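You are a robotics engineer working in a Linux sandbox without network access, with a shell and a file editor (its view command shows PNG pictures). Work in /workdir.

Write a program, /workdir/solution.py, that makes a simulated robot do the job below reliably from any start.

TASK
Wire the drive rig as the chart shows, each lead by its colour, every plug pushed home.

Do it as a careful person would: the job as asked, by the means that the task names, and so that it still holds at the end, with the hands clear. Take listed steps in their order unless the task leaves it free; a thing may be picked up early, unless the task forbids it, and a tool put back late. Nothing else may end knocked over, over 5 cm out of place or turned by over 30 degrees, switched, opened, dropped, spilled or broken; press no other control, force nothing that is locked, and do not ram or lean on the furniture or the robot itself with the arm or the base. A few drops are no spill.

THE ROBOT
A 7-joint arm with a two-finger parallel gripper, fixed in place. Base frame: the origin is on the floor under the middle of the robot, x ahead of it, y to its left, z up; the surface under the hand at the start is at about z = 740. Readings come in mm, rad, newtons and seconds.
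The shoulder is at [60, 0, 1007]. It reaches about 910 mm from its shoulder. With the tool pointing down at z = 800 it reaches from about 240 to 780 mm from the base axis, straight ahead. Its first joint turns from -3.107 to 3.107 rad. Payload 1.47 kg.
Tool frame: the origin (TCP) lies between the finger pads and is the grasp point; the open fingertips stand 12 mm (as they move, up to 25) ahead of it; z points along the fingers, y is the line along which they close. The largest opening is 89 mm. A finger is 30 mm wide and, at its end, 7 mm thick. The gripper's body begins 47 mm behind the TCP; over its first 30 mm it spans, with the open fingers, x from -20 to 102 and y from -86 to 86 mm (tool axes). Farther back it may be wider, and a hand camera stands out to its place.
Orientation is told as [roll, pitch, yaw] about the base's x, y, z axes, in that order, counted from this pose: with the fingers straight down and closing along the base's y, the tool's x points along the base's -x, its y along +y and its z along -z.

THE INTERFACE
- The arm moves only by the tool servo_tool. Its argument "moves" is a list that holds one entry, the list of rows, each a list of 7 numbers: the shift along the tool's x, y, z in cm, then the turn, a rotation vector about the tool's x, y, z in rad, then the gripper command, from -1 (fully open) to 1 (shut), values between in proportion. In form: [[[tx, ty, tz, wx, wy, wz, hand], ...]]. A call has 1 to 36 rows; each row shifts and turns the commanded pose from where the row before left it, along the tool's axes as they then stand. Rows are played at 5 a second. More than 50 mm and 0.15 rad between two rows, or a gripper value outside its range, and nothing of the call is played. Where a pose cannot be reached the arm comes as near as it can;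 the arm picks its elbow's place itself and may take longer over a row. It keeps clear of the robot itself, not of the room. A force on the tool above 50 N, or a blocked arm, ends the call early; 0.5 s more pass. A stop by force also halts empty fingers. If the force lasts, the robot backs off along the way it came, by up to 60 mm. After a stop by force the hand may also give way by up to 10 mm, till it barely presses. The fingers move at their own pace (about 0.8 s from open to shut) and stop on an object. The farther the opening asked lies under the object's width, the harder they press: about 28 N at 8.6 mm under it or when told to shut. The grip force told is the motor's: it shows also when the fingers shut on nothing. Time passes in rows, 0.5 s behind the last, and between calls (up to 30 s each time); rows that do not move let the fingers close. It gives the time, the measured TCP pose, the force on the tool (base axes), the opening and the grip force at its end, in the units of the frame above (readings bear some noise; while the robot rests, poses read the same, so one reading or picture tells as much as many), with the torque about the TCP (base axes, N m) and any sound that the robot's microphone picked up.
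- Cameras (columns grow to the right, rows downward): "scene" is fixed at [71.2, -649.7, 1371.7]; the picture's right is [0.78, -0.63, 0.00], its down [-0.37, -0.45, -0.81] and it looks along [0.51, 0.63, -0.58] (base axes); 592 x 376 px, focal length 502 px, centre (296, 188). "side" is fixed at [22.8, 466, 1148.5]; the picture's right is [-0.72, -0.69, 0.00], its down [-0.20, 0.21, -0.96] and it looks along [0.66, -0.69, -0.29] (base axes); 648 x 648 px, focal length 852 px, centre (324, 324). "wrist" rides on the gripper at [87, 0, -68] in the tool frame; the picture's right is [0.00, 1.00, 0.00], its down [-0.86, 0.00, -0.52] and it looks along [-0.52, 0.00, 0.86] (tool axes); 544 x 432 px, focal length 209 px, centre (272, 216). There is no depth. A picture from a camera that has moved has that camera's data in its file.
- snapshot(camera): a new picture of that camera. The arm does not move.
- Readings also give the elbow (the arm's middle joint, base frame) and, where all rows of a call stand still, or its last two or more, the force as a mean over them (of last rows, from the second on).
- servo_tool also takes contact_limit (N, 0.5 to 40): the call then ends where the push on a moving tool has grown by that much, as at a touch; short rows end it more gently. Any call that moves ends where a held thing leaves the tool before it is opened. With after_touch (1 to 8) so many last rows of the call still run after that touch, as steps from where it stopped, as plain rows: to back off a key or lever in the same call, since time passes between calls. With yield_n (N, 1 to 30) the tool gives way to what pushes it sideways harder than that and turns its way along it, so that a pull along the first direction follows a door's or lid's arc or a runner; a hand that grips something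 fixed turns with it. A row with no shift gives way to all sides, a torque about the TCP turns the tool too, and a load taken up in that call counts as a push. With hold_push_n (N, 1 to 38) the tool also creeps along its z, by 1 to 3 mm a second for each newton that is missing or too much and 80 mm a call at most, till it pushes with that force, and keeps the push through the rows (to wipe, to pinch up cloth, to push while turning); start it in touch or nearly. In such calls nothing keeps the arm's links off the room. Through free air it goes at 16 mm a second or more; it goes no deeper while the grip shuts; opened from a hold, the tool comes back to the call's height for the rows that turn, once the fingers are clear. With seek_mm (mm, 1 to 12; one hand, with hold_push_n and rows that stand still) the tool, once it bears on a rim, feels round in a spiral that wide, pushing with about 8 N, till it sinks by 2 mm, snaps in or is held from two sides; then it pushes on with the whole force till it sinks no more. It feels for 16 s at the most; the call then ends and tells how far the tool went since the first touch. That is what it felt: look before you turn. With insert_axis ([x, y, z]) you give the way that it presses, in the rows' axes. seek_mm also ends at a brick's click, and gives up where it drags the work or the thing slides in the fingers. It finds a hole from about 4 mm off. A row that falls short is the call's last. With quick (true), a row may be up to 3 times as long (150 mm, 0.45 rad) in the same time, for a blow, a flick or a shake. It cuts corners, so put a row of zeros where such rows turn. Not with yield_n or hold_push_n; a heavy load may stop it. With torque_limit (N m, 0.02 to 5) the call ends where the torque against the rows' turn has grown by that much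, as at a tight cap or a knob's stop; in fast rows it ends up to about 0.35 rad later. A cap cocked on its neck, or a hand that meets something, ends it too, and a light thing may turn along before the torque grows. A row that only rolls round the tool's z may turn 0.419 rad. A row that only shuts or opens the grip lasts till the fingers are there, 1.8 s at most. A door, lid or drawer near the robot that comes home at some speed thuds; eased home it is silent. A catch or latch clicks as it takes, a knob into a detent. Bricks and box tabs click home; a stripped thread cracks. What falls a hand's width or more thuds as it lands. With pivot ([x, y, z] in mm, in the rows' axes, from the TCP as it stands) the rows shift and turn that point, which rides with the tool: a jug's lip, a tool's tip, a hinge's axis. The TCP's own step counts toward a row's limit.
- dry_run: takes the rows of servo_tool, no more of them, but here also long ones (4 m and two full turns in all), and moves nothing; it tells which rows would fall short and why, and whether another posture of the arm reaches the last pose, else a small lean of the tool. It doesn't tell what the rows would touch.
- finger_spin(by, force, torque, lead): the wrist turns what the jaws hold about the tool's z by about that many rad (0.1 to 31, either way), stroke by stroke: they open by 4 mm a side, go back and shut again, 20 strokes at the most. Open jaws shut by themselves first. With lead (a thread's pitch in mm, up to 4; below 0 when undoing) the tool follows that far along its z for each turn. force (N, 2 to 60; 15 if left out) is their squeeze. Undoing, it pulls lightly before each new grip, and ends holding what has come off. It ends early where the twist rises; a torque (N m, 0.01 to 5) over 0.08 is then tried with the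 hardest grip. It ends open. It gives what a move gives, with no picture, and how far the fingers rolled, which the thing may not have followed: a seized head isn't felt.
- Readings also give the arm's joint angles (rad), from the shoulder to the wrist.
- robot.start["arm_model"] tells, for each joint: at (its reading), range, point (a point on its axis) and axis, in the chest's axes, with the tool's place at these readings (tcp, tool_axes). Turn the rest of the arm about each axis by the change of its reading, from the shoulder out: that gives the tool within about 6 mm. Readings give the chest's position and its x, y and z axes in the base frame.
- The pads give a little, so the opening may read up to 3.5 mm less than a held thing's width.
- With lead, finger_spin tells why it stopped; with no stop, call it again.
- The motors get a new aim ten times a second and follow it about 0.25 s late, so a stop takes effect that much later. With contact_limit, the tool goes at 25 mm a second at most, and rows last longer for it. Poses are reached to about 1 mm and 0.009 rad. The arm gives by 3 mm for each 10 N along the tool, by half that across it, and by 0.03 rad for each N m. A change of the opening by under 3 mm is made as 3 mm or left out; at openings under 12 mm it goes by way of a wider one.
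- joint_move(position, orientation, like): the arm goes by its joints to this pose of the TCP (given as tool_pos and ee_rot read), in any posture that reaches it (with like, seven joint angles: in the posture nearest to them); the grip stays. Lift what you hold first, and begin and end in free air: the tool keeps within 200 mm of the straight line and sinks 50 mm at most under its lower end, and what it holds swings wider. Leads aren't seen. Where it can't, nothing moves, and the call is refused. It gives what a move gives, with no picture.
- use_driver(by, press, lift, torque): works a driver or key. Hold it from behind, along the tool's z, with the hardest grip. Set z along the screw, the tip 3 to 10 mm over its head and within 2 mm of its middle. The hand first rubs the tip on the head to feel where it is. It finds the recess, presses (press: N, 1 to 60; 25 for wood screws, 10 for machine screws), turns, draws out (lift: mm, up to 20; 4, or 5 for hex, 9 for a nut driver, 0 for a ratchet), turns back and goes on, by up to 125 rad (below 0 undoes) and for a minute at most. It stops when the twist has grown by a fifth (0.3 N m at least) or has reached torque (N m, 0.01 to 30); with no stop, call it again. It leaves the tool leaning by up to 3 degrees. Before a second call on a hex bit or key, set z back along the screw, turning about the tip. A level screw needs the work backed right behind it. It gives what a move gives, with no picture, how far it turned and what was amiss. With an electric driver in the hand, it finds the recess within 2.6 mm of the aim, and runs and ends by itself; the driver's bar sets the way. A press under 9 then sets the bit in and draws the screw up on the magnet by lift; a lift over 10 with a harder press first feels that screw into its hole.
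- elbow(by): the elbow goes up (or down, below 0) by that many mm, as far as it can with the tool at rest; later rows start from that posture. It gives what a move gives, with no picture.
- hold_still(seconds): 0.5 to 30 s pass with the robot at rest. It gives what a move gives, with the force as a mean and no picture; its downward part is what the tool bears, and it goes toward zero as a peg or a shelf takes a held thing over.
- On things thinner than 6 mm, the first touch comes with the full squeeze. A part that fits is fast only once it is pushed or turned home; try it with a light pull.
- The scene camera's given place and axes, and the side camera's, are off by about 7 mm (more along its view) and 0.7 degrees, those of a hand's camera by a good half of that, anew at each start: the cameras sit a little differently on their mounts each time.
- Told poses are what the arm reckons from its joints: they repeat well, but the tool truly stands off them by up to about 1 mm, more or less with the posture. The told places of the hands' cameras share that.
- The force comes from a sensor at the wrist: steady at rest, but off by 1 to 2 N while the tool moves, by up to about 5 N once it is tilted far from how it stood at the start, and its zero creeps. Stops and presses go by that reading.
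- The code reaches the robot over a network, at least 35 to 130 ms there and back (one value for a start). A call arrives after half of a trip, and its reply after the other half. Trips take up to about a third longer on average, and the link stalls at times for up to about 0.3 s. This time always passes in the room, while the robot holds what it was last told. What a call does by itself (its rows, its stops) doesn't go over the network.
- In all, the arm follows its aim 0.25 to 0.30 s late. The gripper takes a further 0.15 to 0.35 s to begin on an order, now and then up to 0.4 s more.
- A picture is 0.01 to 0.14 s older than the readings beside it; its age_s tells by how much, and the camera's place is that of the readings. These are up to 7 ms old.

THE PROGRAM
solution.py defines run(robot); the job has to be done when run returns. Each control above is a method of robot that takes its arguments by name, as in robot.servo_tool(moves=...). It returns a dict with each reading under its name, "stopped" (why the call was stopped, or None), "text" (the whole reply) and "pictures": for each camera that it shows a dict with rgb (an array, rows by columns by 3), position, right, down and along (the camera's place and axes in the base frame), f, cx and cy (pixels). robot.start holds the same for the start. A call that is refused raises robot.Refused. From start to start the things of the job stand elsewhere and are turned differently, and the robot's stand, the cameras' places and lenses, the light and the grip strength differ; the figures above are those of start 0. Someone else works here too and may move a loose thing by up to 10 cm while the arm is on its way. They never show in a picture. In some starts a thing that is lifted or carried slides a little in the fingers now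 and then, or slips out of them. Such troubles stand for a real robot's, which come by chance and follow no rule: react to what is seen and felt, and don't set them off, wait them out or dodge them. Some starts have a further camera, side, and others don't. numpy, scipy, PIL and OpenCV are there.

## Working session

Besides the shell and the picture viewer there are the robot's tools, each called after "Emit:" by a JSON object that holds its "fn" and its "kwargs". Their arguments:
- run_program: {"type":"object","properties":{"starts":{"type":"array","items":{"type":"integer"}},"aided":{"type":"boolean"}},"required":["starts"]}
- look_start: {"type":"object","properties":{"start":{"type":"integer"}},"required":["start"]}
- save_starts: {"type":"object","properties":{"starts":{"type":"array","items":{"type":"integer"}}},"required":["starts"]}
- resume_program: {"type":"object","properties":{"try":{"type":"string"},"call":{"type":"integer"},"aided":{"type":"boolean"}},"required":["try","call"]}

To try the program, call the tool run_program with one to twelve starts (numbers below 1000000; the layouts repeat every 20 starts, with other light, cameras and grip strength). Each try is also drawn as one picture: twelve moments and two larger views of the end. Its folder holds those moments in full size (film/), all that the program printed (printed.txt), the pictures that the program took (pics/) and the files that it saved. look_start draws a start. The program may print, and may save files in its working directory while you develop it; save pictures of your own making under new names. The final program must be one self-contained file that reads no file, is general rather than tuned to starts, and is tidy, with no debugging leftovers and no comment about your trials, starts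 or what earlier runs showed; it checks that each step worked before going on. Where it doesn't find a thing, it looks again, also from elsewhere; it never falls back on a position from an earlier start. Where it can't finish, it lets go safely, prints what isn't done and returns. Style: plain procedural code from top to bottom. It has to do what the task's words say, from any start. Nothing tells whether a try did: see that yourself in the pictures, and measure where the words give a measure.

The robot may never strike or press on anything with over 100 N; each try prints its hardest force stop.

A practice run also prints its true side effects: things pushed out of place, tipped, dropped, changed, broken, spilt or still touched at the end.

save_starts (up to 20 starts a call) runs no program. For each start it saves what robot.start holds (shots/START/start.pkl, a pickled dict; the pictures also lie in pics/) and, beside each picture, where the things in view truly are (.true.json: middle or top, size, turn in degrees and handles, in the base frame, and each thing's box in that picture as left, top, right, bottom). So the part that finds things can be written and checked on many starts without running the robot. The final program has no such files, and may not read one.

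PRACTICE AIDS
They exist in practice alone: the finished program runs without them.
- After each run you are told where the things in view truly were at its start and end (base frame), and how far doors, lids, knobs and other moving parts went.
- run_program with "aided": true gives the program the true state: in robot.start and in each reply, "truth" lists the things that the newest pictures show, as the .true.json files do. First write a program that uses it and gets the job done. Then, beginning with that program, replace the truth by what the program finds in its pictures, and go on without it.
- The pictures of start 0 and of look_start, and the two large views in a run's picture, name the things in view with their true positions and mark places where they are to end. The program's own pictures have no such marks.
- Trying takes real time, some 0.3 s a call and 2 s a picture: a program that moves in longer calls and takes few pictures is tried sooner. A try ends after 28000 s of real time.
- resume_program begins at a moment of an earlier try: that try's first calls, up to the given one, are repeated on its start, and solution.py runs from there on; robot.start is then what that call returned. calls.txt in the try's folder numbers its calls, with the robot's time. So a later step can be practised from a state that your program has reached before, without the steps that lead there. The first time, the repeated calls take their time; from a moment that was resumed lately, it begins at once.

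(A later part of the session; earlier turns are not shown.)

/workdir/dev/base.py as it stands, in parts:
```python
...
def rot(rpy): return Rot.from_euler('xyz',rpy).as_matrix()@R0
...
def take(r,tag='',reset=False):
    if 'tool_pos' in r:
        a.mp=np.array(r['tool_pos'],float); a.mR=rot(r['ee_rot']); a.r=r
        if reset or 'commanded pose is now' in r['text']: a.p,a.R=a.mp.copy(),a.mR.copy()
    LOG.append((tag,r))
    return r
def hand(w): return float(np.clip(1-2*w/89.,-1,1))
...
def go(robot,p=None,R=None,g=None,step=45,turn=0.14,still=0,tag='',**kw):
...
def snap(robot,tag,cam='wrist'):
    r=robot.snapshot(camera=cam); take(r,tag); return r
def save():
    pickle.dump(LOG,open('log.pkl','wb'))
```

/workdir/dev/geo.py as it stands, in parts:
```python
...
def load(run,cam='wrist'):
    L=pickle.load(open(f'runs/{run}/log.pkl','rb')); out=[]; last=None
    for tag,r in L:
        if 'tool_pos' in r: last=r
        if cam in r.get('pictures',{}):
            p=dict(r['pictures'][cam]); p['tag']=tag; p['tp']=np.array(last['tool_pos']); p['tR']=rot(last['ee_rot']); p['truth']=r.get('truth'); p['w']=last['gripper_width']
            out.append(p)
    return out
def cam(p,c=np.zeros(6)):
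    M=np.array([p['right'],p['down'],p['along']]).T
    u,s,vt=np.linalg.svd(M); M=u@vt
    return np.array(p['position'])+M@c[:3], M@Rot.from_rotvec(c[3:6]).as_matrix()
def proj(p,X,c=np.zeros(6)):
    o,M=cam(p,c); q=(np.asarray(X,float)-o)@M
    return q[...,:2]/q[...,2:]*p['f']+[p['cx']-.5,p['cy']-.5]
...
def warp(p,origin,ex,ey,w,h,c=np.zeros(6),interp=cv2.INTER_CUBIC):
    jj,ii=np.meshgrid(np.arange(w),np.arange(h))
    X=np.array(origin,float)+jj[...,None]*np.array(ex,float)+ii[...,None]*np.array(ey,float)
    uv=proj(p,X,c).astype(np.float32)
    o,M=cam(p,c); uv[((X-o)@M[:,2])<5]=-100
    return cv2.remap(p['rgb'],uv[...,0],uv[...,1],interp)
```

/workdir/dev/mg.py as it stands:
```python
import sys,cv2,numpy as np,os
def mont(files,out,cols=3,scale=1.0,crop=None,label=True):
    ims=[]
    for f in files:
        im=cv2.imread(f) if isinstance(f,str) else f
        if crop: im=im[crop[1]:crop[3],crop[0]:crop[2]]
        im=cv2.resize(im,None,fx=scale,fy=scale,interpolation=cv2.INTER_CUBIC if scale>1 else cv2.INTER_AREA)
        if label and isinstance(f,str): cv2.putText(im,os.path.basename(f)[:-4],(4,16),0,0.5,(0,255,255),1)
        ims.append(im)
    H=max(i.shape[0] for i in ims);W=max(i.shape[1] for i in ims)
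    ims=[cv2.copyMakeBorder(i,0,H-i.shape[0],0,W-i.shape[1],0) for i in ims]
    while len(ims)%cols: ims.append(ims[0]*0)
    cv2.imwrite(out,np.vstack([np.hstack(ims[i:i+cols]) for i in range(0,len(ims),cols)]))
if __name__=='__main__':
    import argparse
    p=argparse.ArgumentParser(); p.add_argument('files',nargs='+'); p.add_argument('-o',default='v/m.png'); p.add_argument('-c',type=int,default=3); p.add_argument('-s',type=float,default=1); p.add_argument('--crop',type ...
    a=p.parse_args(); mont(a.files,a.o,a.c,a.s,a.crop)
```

```bash
cd /workdir; cat > dev/ba.py <<'E'
import sys; sys.path.insert(0,'dev')
from geo import *
def matches(P,planes):
    """Patch matches between plane-rectified views."""
    out=[]
    for (org,ex,ey,w,h) in planes:
        W=[cv2.cvtColor(warp(p,org,ex,ey,w,h),cv2.COLOR_RGB2GRAY) for p in P]
        sift=cv2.SIFT_create(contrastThreshold=0.02)
        F=[]
        for p,g in zip(P,W):
            m=cv2.erode((g>0).astype(np.uint8),np.ones((15,15)))
            k,d=sift.detectAndCompute(g,m)
            xy=np.array([q.pt for q in k]).reshape(-1,2)-0.25
            uv=proj(p,np.array(org)+xy[:,:1]*np.array(ex)+xy[:,1:]*np.array(ey))
            F.append((xy,uv,d))
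        for i in range(len(P)):
            for j in range(i):
                if F[i][2] is None or F[j][2] is None or len(F[j][2])<3: continue
                for m,n in cv2.BFMatcher().knnMatch(F[i][2],F[j][2],k=2):
                    if m.distance<0.7*n.distance and np.linalg.norm(F[i][0][m.queryIdx]-F[j][0][m.trainIdx])<30:
                        out.append((i,j,*F[i][1][m.queryIdx],*F[j][1][m.trainIdx]))
    return np.array(out)
def solve(P,M,extra=False):
    I=M[:,0].astype(int);J=M[:,1].astype(int)
    def res(x):
        c=x[:6]; O=[];Rm=[]
        for p in P:
            o,R=cam(p,c);O.append(o);Rm.append(R)
        O=np.array(O);Rm=np.array(Rm); p=P[0]
        def d(uv,K):
            q=(uv-[p['cx']-.5,p['cy']-.5])/p['f']
            if extra: q=q*(1+x[6]+x[7]*(q**2).sum(1,keepdims=True))
            v=np.einsum('nij,nj->ni',Rm[K],np.c_[q,np.ones(len(q))]); return v/np.linalg.norm(v,axis=1,keepdims=True)
        a,b=d(M[:,2:4],I),d(M[:,4:6],J); B=O[J]-O[I]
        n=np.cross(a,b); 
        n1=np.cross(B,a);n2=np.cross(B,b)
        return np.r_[(n*B).sum(1)/np.sqrt((n1**2).sum(1)+(n2**2).sum(1))*209, x[:3]/20,x[3:6]/0.05]
    s=least_squares(res,np.zeros(8 if extra else 6),loss='cauchy',f_scale=0.4,x_scale=[1,1,1,.005,.005,.005,.005,.005][:8 if extra else 6])
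    print(np.round(s.x,4),'med',np.median(abs(s.fun)),len(M),'sd',np.round(np.sqrt(np.diag(np.linalg.inv(s.jac.T@s.jac)))*0.4,4))
    return s.x
if __name__=='__main__':
    P=[p for p in load(sys.argv[1]) if p['tag']=='cal']
    for p in P:
        o,M=cam(p); print(p['tag'],np.round(p['tR'].T@(o-p['tp']),2),np.round(Rot.from_matrix(p['tR'].T@M).as_rotvec(),4),p['age_s'])
    M=matches(P,[([360,200,745],[0,-.6,0],[.6,0,0],1000,700),([567,170,835],[0,-.5,0],[0,0,-.5],1200,200),([540,200,812],[0,-.5,0],[.5,0,0],1200,260)])
    solve(P,M); solve(P,M,True)
E
python3 dev/ba.py 003_start0; python3 dev/mg.py $(ls runs/003_start0/pics/*wrist.png | tail -6) $(ls runs/003_start0/pics/*side.png | tail -2) -c 4 -s 0.9
```

```text
cal [ 87.2    0.13 -68.1 ] [-0.4276 -0.4262  1.5277] 0.03
cal [ 8.73e+01 -7.00e-02 -6.80e+01] [-0.4275 -0.4265  1.5276] 0.026
cal [ 87.6    0.12 -67.9 ] [-0.4273 -0.426   1.5275] 0.031
cal [ 8.704e+01 -6.000e-02 -6.798e+01] [-0.4263 -0.4258  1.5284] 0.028
cal [ 86.9    0.43 -68.05] [-0.4256 -0.4265  1.5277] 0.024
cal [ 87.02   0.13 -68.08] [-0.4263 -0.4266  1.5283] 0.019
cal [ 86.8    0.35 -68.1 ] [-0.4265 -0.4266  1.5281] 0.037
cal [ 85.88   0.73 -68.  ] [-0.4232 -0.4266  1.5287] 0.042
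cal [ 85.9   -0.14 -68.  ] [-0.4248 -0.4249  1.5287] 0.013
cal [ 86.21  -0.73 -67.93] [-0.4261 -0.4249  1.5289] 0.041
cal [ 86.63  -0.75 -68.03] [-0.4272 -0.4241  1.5289] 0.036
cal [ 87.04  -0.34 -68.03] [-0.4264 -0.4261  1.5277] 0.041
cal [ 87.16  -0.17 -68.44] [-0.4272 -0.4255  1.5285] 0.028
cal [ 87.14   0.14 -67.93] [-0.4281 -0.4269  1.5292] 0.041
cal [ 8.694e+01  4.000e-02 -6.813e+01] [-0.4275 -0.4265  1.5292] 0.045
[ 9.2090e-01 -3.6525e+00  5.4588e+00  2.0000e-04 -4.2000e-03  8.5000e-03] med 0.17329276185052223 5164 sd [0.0759 0.0994 0.0898 0.0004 0.0003 0.0002]
[ 9.3670e-01 -3.6355e+00  4.4750e+00  2.0000e-04 -4.3000e-03  8.6000e-03
 -3.9000e-03 -2.4000e-03] med 0.1705585066127773 5164 sd [7.740e-02 1.031e-01 2.758e-01 4.000e-04 3.000e-04 2.000e-04 1.300e-03
 5.000e-04]
```

View /workdir/v/m.png

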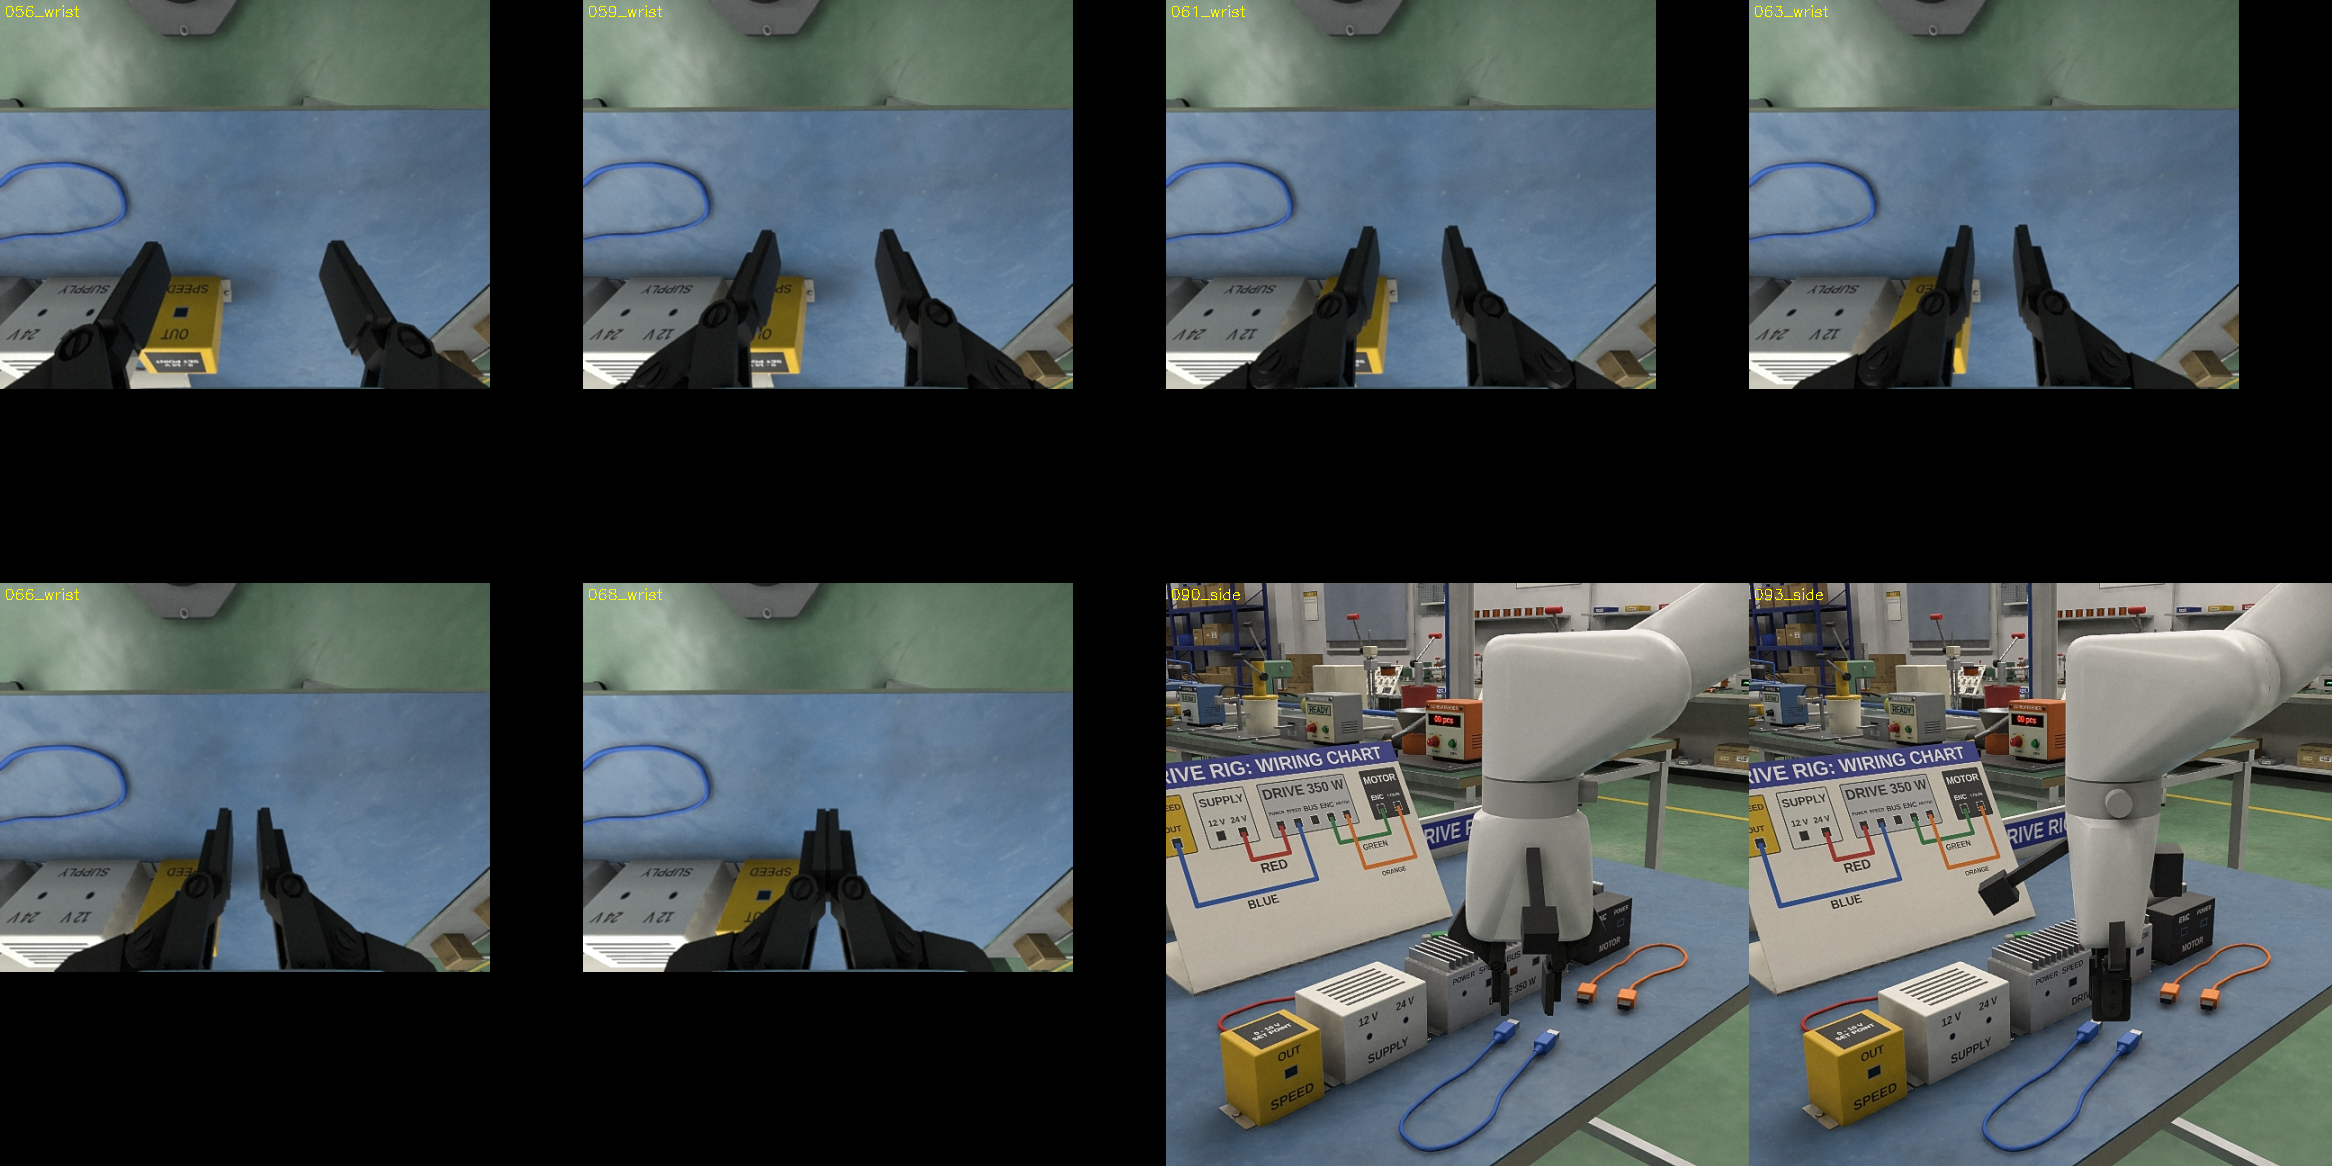

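```bash
cd /workdir; python3 - <<'E'
import sys; sys.path.insert(0,'dev')
from geo import *
S=[p for p in load('003_start0','side') if p['tag']=='side']
ims=[]
for p,ax in zip(S,(1,0)):
    R=p['tR'];t=p['tp']; s=1/2.5
    im=warp(p,t-R[:,ax]*130+R[:,2]*-260,R[:,ax]*s,R[:,2]*s,650,750)[:,:,::-1].copy()
    for v in range(-120,130,20): cv2.line(im,(int((v+130)/s),0),(int((v+130)/s),750),(0,255,255) if v==0 else (90,140,140),1); cv2.putText(im,str(v),(int((v+130)/s),12),0,0.4,(0,255,255))
    for v in range(-240,40,20): cv2.line(im,(0,int((v+260)/s)),(650,int((v+260)/s)),(0,255,255) if v==0 else (90,140,140),1); cv2.putText(im,str(v),(0,int((v+260)/s)),0,0.4,(0,255,255))
    ims.append(im)
cv2.imwrite('v/m.png',np.hstack(ims))
c=np.array([0.92,-3.65,5.46,0.0002,-0.0042,0.0085])
P=[p for p in load('003_start0') if p['tag']=='cal']
ims=[]
for k,z in ((8,810),(8,740),(0,810)):
    im=warp(P[k],[700,190,z],[0,-1/3,0],[-1/3,0,0],1900,480,c)[:,:,::-1].copy()
    for v in range(180,-440,-20): cv2.line(im,((190-v)*3,0),((190-v)*3,15),(0,255,255),1); cv2.putText(im,str(v),((190-v)*3,25),0,0.4,(0,255,255))
    for v in range(560,700,20): cv2.line(im,(0,(700-v)*3),(1900,(700-v)*3),(0,155,155),1); cv2.putText(im,str(v),(0,(700-v)*3),0,0.4,(0,255,255))
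    ims.append(im)
cv2.imwrite('v/m2.png',np.vstack(ims))
E
```

```text
(no output)
```

View /workdir/v/m.png

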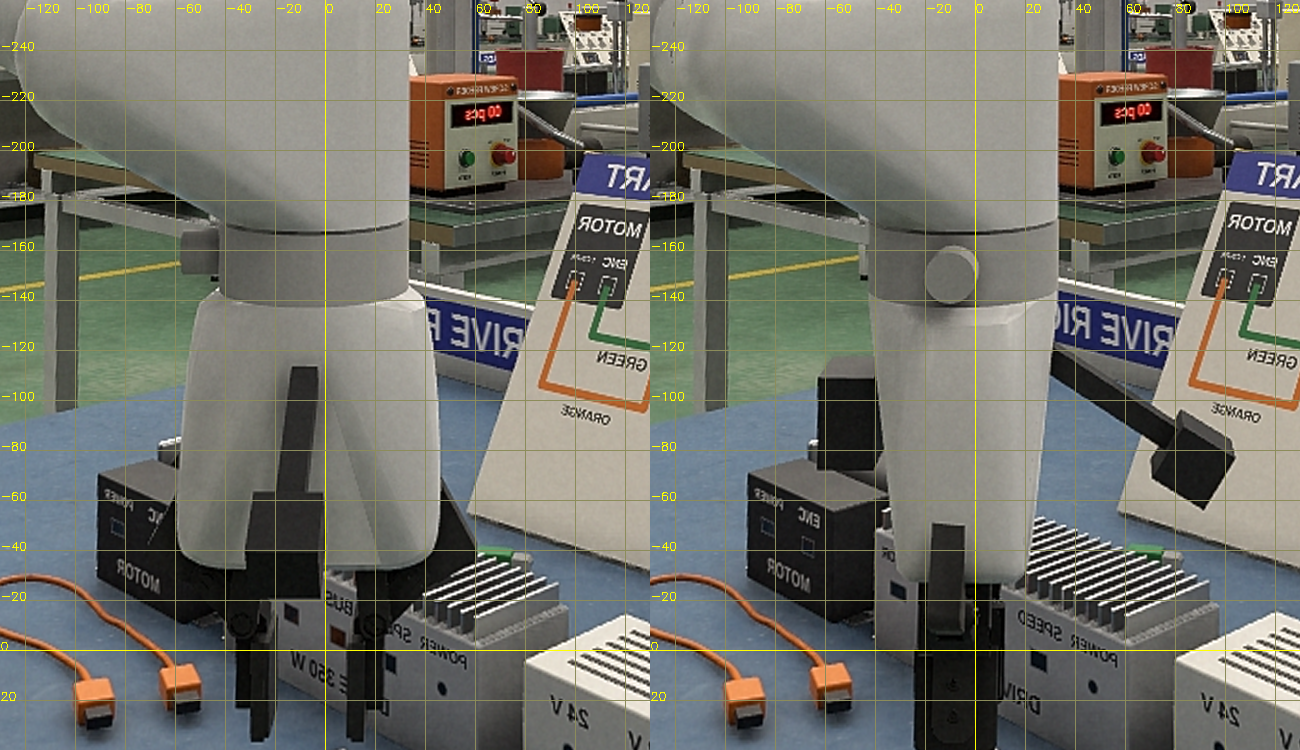

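View /workdir/v/m2.png

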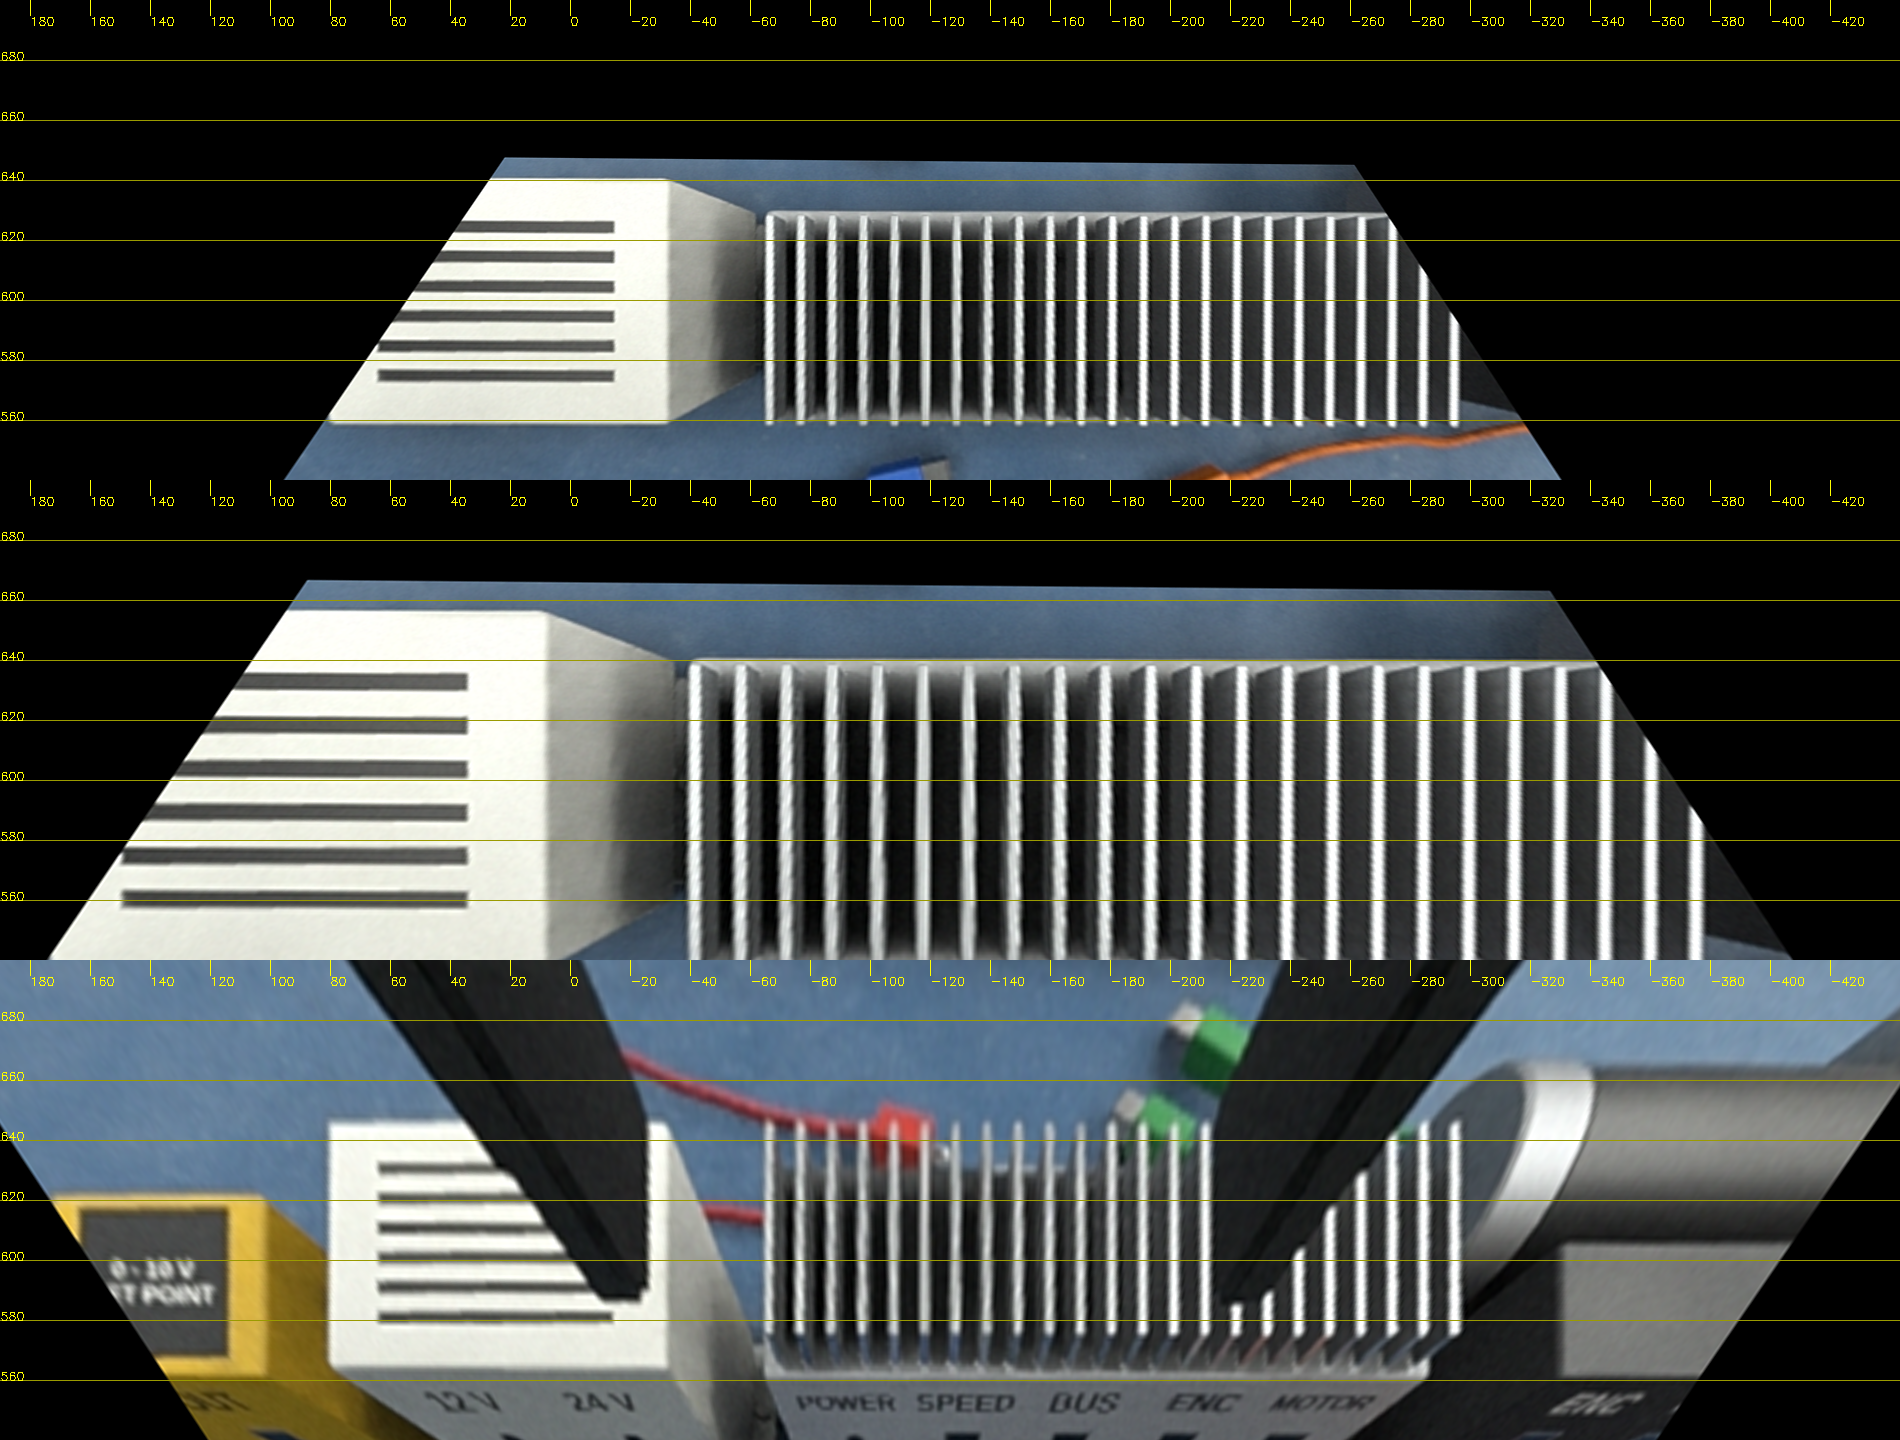

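```bash
cd /workdir; python3 - <<'E'
import sys; sys.path.insert(0,'dev')
from ba import *
c=np.array([0.92,-3.65,5.46,0.0002,-0.0042,0.0085])
P=[p for p in load('003_start0') if p['tag']=='cal']+[p for p in load('002_start0') if p['tag'].startswith('front')]
M=matches(P,[([567,190,835],[0,-.4,0],[0,0,-.4],1550,250)])
X=[]
for m in M:
    o1,d1=ray(P[int(m[0])],m[2:4],c);o2,d2=ray(P[int(m[1])],m[4:6],c)
    if d1@d2>0.96: continue
    t=np.linalg.lstsq(np.c_[d1,-d2],o2-o1,rcond=None)[0]; a,b=o1+t[0]*d1,o2+t[1]*d2
    if np.linalg.norm(a-b)<0.6: X.append((a+b)/2)
X=np.array(X); X=X[(X[:,2]>745)&(X[:,2]<808)&(abs(X[:,0]-565)<12)]
for y in range(160,-420,-30):
    k=abs(X[:,1]-y)<15
    if k.sum(): print(y,k.sum(),np.round(np.median(X[k,0]),1),end=' | ')
ims=[]
for k in (15,16,18,20):
    im=warp(P[k],[562.5,180,835],[0,-1/3,0],[0,0,-1/3],1850,310,c)[:,:,::-1].copy()
    for v in range(180,-440,-10): cv2.line(im,((180-v)*3,0),((180-v)*3,10),(0,255,255),1); v%20 or cv2.putText(im,str(v),((180-v)*3,22),0,0.4,(0,255,255))
    for v in (740,780,815): cv2.line(im,(0,(835-v)*3),(1900,(835-v)*3),(0,155,155),1); cv2.putText(im,str(v),(0,(835-v)*3),0,0.4,(0,255,255))
    ims.append(im)
cv2.imwrite('v/m2.png',np.vstack(ims))
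E
```

```text
160 4 560.2 | 130 57 560.1 | 100 2 560.7 | 40 183 560.2 | 10 372 560.0 | -20 40 559.9 | -50 1 564.8 | -80 234 559.8 | -110 149 559.9 | -140 253 559.7 | -170 384 559.6 | -200 427 559.7 | -230 296 559.6 | -260 134 559.9 | -290 7 560.2 | -350 65 559.2 | -380 49 559.4 | -410 15 558.8 | 
```

View /workdir/v/m2.png

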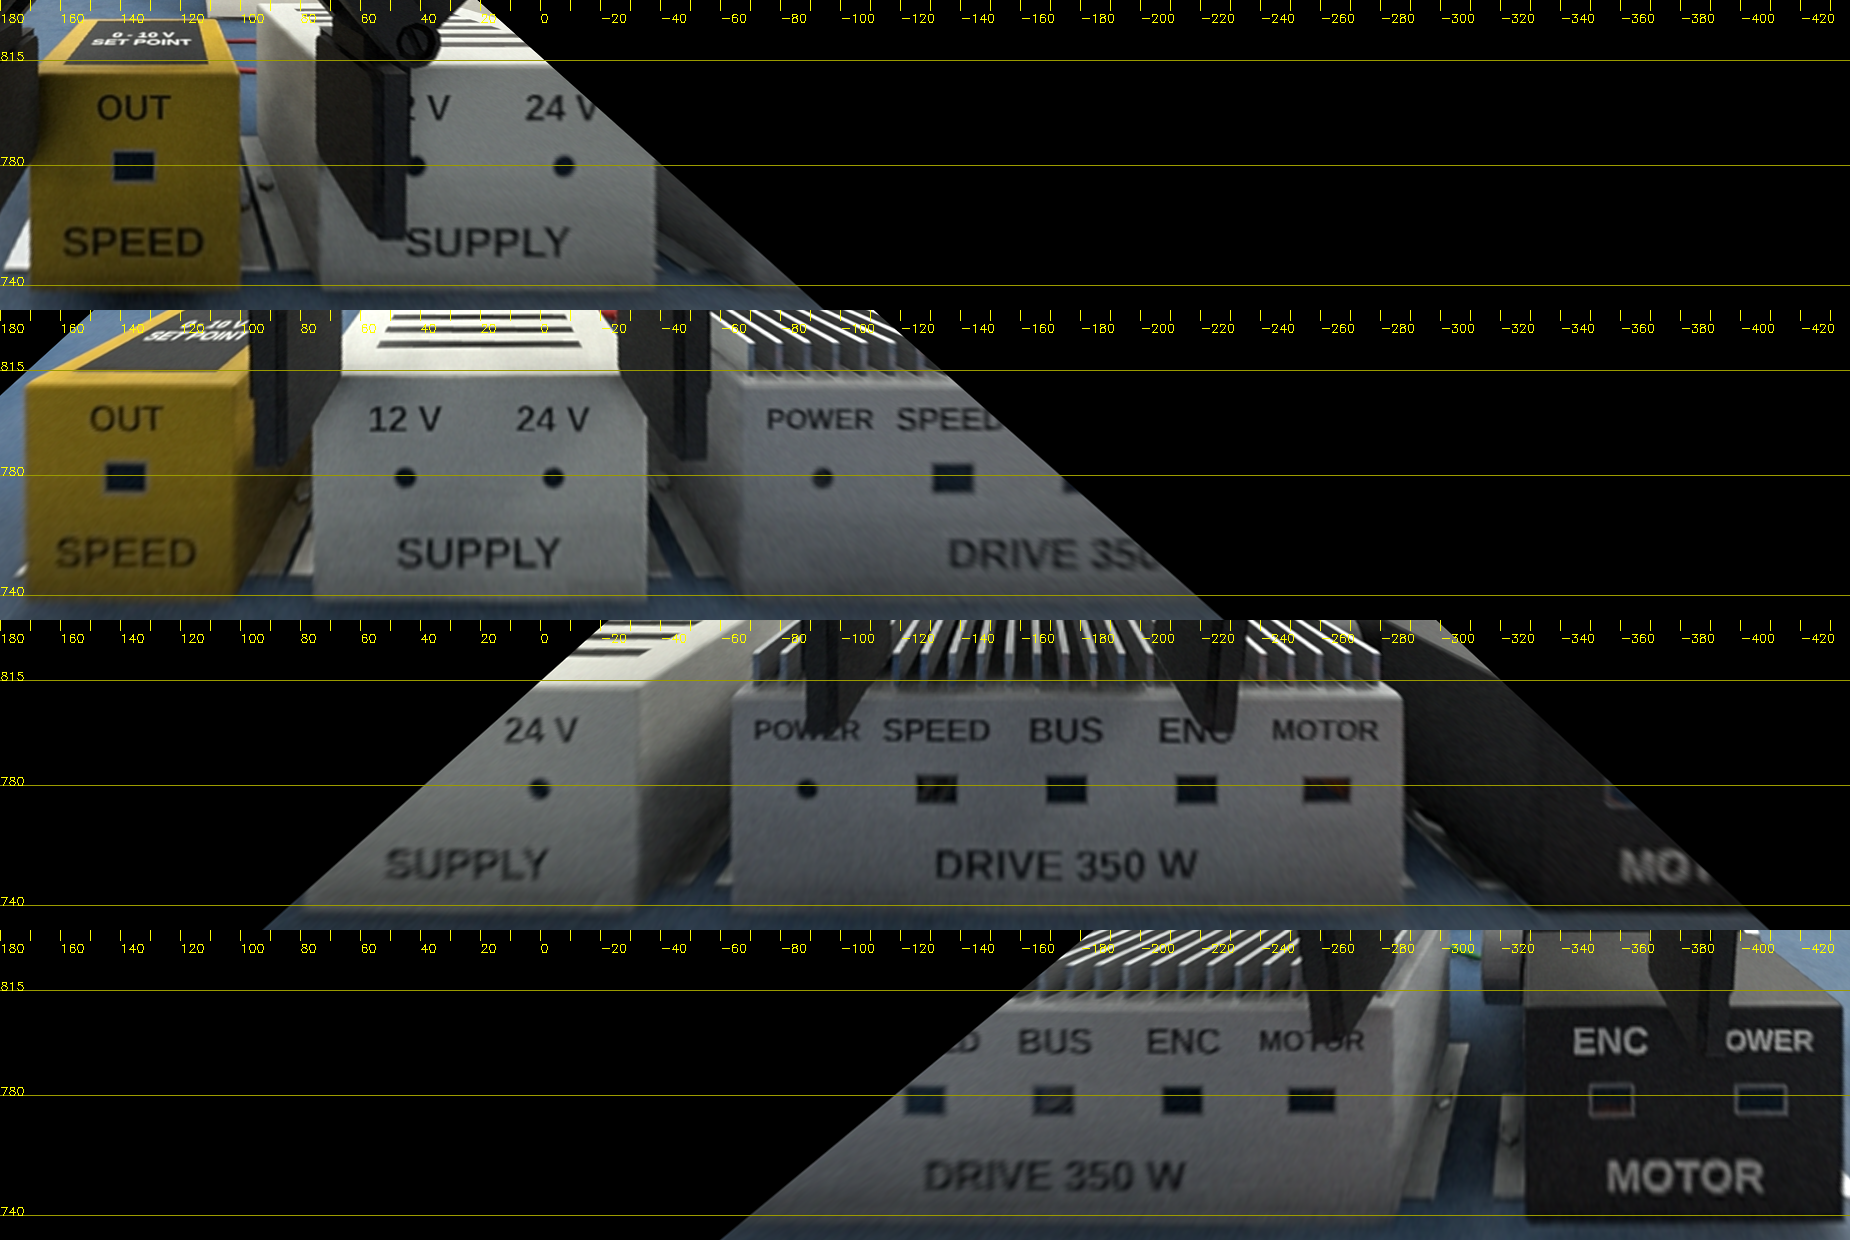

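```bash
cd /workdir; python3 - <<'E'
import sys; sys.path.insert(0,'dev')
from ba import *
from mg import mont
c=np.array([0.92,-3.65,5.46,0.0002,-0.0042,0.0085])
P=load('002_start0')
ims=[]
for k,ctr,yaw in ((11,(466,-117),-167),(4,(466,-117),-167),(12,(466,-117),-167),(8,(460,-266),23),(10,(460,-266),23),(9,(505,-247),23),(13,(724,-108),165),(13,(678,-95),165),(13,(728,-227),-34)):
    a=np.radians(yaw+90); d=np.array([np.cos(a),np.sin(a),0]); l=np.array([-d[1],d[0],0]); s=1/8
    im=warp(P[k],np.array([*ctr,754.])-d*38+l*18,d*s,-l*s,600,288,c)[:,:,::-1].copy()
    for v in range(-35,40,5): cv2.line(im,((v+38)*8,0),((v+38)*8,12),(0,255,255),1); cv2.putText(im,str(v),((v+38)*8,22),0,0.4,(0,255,255))
    for v in range(-15,20,5): cv2.line(im,(0,(18-v)*8),(12,(18-v)*8),(0,255,255),1)
    o=cam(P[k],c)[0]-[*ctr,754]; cv2.putText(im,f'cam {o@d:.0f} {o@l:.0f} {o[2]:.0f}',(20,280),0,0.6,(0,255,255))
    ims.append(im)
mont(ims,'v/m2.png',3)
E
```

```text
(no output)
```

View /workdir/v/m2.png

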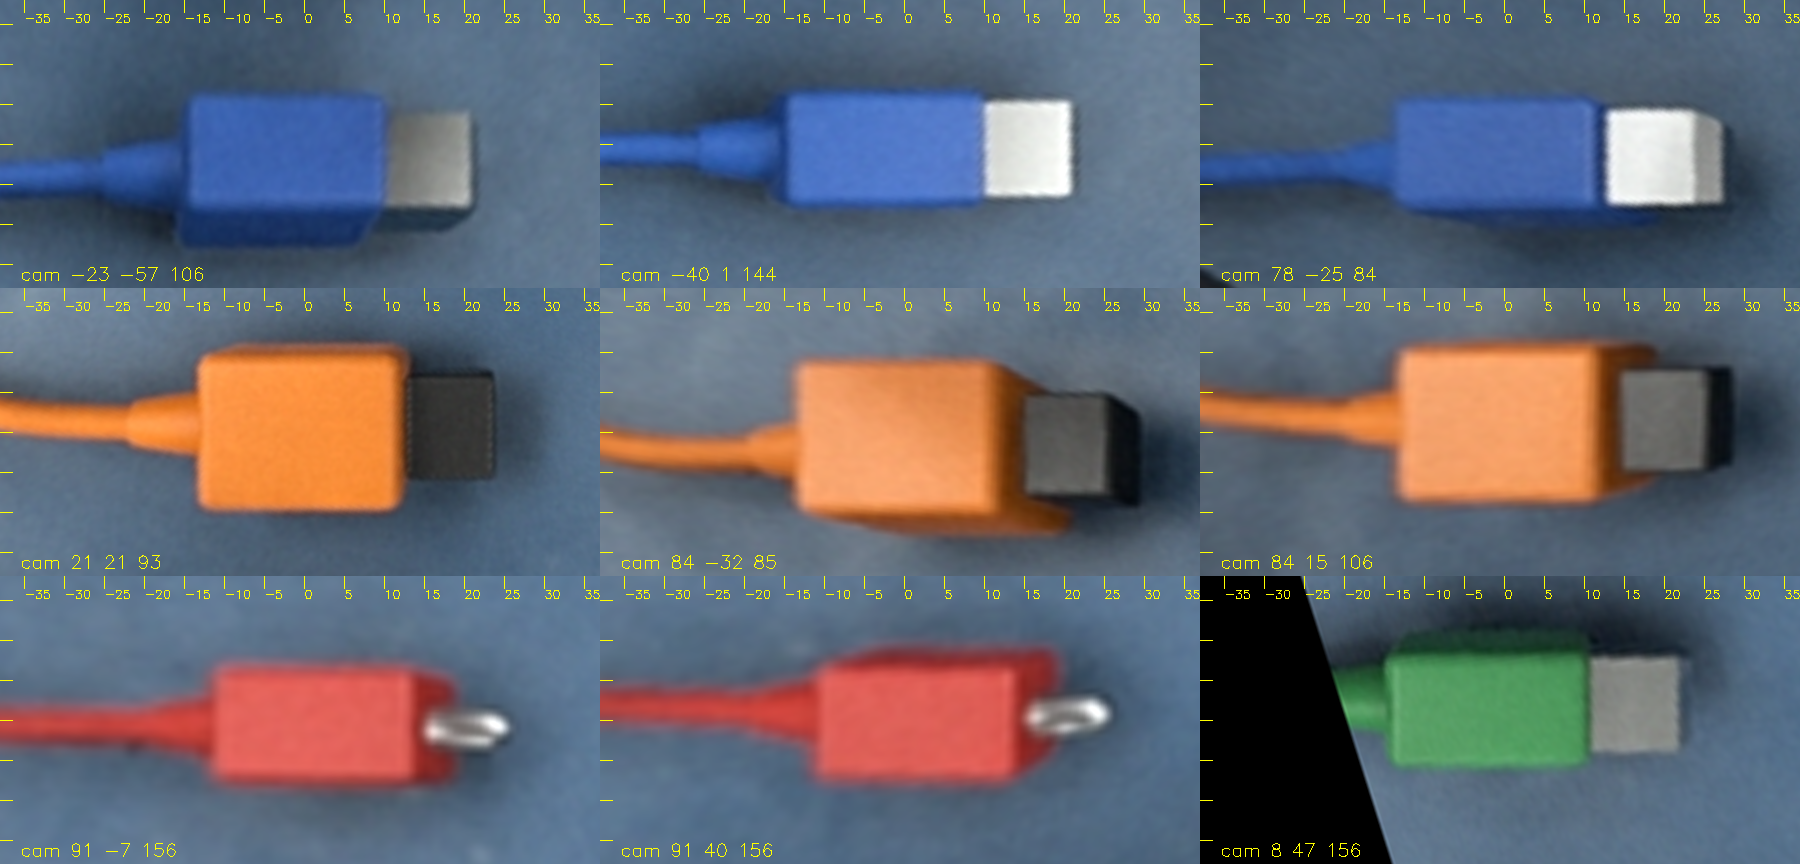

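```bash
cd /workdir; sed -i "s/if reset or 'commanded pose is now' in r\['text'\]/if reset or 'commanded pose' in r['text']/" dev/base.py; cat > dev/e1.py <<'E'
def tr(r,col):
    print('   truth',[(t['centre'],t['yaw'],t['tilt'],t['foot_top_z']) for t in r['truth'] if t['name']==col+' plug'])
def pick(robot,c,yaw,front):
    d=np.array([np.cos(yaw),np.sin(yaw),0]); p=np.array([*c,766.])+d*(front-17.5)
    go(robot,p+[0,0,110],rot([0,0,(a.yaw+yaw)/2]),g=hand(30)); a.yaw=yaw
    go(robot,p+[0,0,60],rot([0,0,yaw]),g=hand(30))
    go(robot,p+[0,0,15],still=1); snap(robot,'pre')
    go(robot,p,step=4,contact_limit=5)
    go(robot,g=1,still=2,tag='shut'); snap(robot,'held')
    go(robot,p+[0,0,50],step=20,tag='lift'); snap(robot,'lift')
def run(robot):
    take(robot.start,'start',True); a.g=-1; a.yaw=0
    pick(robot,(466,-117),np.radians(-77),10.5)
    go(robot,[470,-20,830],rot([0,0,-0.7]),step=25); tr(snap(robot,'m','side'),'blue')
    go(robot,[500,135.3,815],rot([0,0,0]),step=25); tr(snap(robot,'m','side'),'blue')
    go(robot,[524,135.3,799.5],step=10,still=2); tr(snap(robot,'front'),'blue')
    for x in np.arange(528,549,1.5):
        r=go(robot,[x,135.3,799.5],still=2,tag='push')
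        if abs(r['contact_force'][0])>28: break
    tr(snap(robot,'in'),'blue')
    go(robot,a.mp,still=2)
    go(robot,g=hand(24),still=2); tr(snap(robot,'open'),'blue')
    go(robot,a.p+[0,0,80],step=20); tr(snap(robot,'up'),'blue'); tr(snap(robot,'m','side'),'blue')
    save()
E
cat dev/base.py dev/e1.py > solution.py
```

```text
(no output)
```

Emit:
{"fn": "run_program", "kwargs": {"starts": [0], "aided": true}}

```text
start 0: the program ran to its end; ended at 38 s after 36 calls; force stops 0; side effects: none; picture: runs/004_start0/film.png
truly, at the start (base frame, mm): blue rig lead middle [461.0, 9.0, 743.0]; blue plug middle [466.0, -117.0, 747.0], turned -167.0 degrees; blue plug middle [512.0, -106.0, 747.0], turned -167.0 degrees; red rig lead middle [733.0, 15.0, 743.0]; red plug middle [724.0, -108.0, 747.0], turned 165.0 degrees; green rig lead middle [710.0, -355.0, 743.0]; green plug middle [728.0, -227.0, 747.0], turned -34.0 degrees; green plug middle [768.0, -254.0, 747.0], turned -34.0 degrees; orange rig lead middle [504.0, -376.0, 743.0]; orange plug middle [460.0, -266.0, 747.0], turned 23.0 degrees; orange plug middle [505.0, -247.0, 747.0], turned 23.0 degrees
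truly, at the end (base frame, mm): blue rig lead middle [461.0, 9.0, 743.0]; blue plug middle [466.0, -117.0, 747.0], turned -167.0 degrees; blue plug middle [512.0, -106.0, 747.0], turned -167.0 degrees; red rig lead middle [733.0, 15.0, 743.0]; red plug middle [678.0, -95.0, 747.0], turned 165.0 degrees; red plug middle [724.0, -108.0, 747.0], turned 165.0 degrees; green rig lead middle [710.0, -355.0, 743.0]; green plug middle [728.0, -227.0, 747.0], turned -34.0 degrees; green plug middle [768.0, -254.0, 747.0], turned -34.0 degrees; orange rig lead middle [504.0, -376.0, 743.0]; orange plug middle [460.0, -266.0, 747.0], turned 23.0 degrees; orange plug middle [505.0, -247.0, 747.0], turned 23.0 degrees
q [-1.51  1.28  1.5   2.34] t 18.7  
push cmd [532.5 135.3 799.5] got [471.8, 144.0, 846.8] [0.0, -0.002, 0.238] F [0.1, 0.2, -0.3] w 0.0 22.5 q [-1.51  1.28  1.5   2.34] t 19.9  
push cmd [534.  135.3 799.5] got [473.9, 145.2, 846.9] [0.0, -0.002, 0.238] F [-0.1, 0.2, -0.2] w 0.0 23.0 q [-1.52  1.28  1.5   2.34] t 21.2  
push cmd [535.5 135.3 799.5] got [475.2, 145.2, 846.9] [0.0, -0.002, 0.238] F [0.2, 0.1, -0.1] w 0.0 22.7 q [-1.52  1.28  1.5   2.34] t 22.4  
push cmd [537.  135.3 799.5] got [476.8, 145.2, 846.8] [0.0, -0.002, 0.238] F [0.2, -0.1, -0.4] w 0.0 22.7 q [-1.52  1.28  1.5   2.34] t 23.7  
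push cmd [538.5 135.3 799.5] got [478.3, 145.7, 847.1] [0.0, -0.002, 0.238] F [0.3, 0.1, -0.2] w 0.0 22.9 q [-1.52  1.28  1.51  2.34] t 25.0  
push cmd [540.  135.3 799.5] got [478.7, 146.3, 846.8] [0.0, -0.002, 0.238] F [0.2, 0.0, -0.3] w 0.0 22.8 q [-1.53  1.28  1.51  2.34] t 26.2  
push cmd [541.5 135.3 799.5] got [480.5, 146.5, 846.9] [0.0, -0.002, 0.238] F [0.2, 0.0, -0.2] w 0.0 22.5 q [-1.53  1.28  1.51  2.34] t 27.5  
push cmd [543.  135.3 799.5] got [481.9, 146.7, 846.8] [0.0, -0.002, 0.238] F [0.4, 0.2, -0.3] w 0.0 22.8 q [-1.54  1.29  1.51  2.35] t 28.7  
push cmd [544.5 135.3 799.5] got [483.9, 147.3, 846.9] [0.0, -0.002, 0.238] F [0.1, -0.1, -0.4] w 0.0 23.0 q [-1.54  1.29  1.51  2.35] t 30.0  
push cmd [546.  135.3 799.5] got [485.5, 147.7, 846.9] [0.0, -0.002, 0.238] F [0.3, -0.3, -0.3] w 0.0 23.0 q [-1.54  1.29  1.51  2.35] t 31.2  
push cmd [547.5 135.3 799.5] got [486.6, 147.7, 846.8] [0.0, -0.002, 0.238] F [0.4, 0.1, -0.1] w 0.0 22.7 q [-1.55  1.29  1.51  2.35] t 32.5  
   truth [([466.0, -117.0, 747.0], -167.0, 90, [740.0, 754.0]), ([512.0, -106.0, 747.0], -167.0, 90, [740.0, 754.0])]
 cmd [486.6 147.7 846.8] got [424.9, 145.5, 894.0] [0.002, 0.0, 0.239] F [0.2, 0.1, -0.3] w 0.0 22.5 q [-1.41  1.14  1.36  2.31] t 34.0  
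 cmd [486.6 147.7 846.8] got [424.9, 145.5, 894.0] [0.002, 0.0, 0.239] F [0.1, 0.0, -0.1] w 24.0 0.0 q [-1.41  1.14  1.36  2.31] t 35.9  
   truth [([466.0, -117.0, 747.0], -167.0, 90, [740.0, 754.0]), ([512.0, -106.0, 747.0], -167.0, 90, [740.0, 754.0])]
 cmd [486.6 147.7 926.8] got [424.6, 144.7, 974.8] [0.002, 0.0, 0.237] F [0.3, 0.2, -0.2] w 24.0 0.0 q [-1.49  0.98  1.2   2.3 ] t 37.4  
   truth [([466.0, -117.0, 747.0], -167.0, 90, [740.0, 754.0]), ([512.0, -106.0, 747.0], -167.0, 90, [740.0, 754.0])]
   truth [([466.0, -117.0, 747.0], -167.0, 90, [740.0, 754.0]), ([512.0, -106.0, 747.0], -167.0, 90, [740.0, 754.0])]
```

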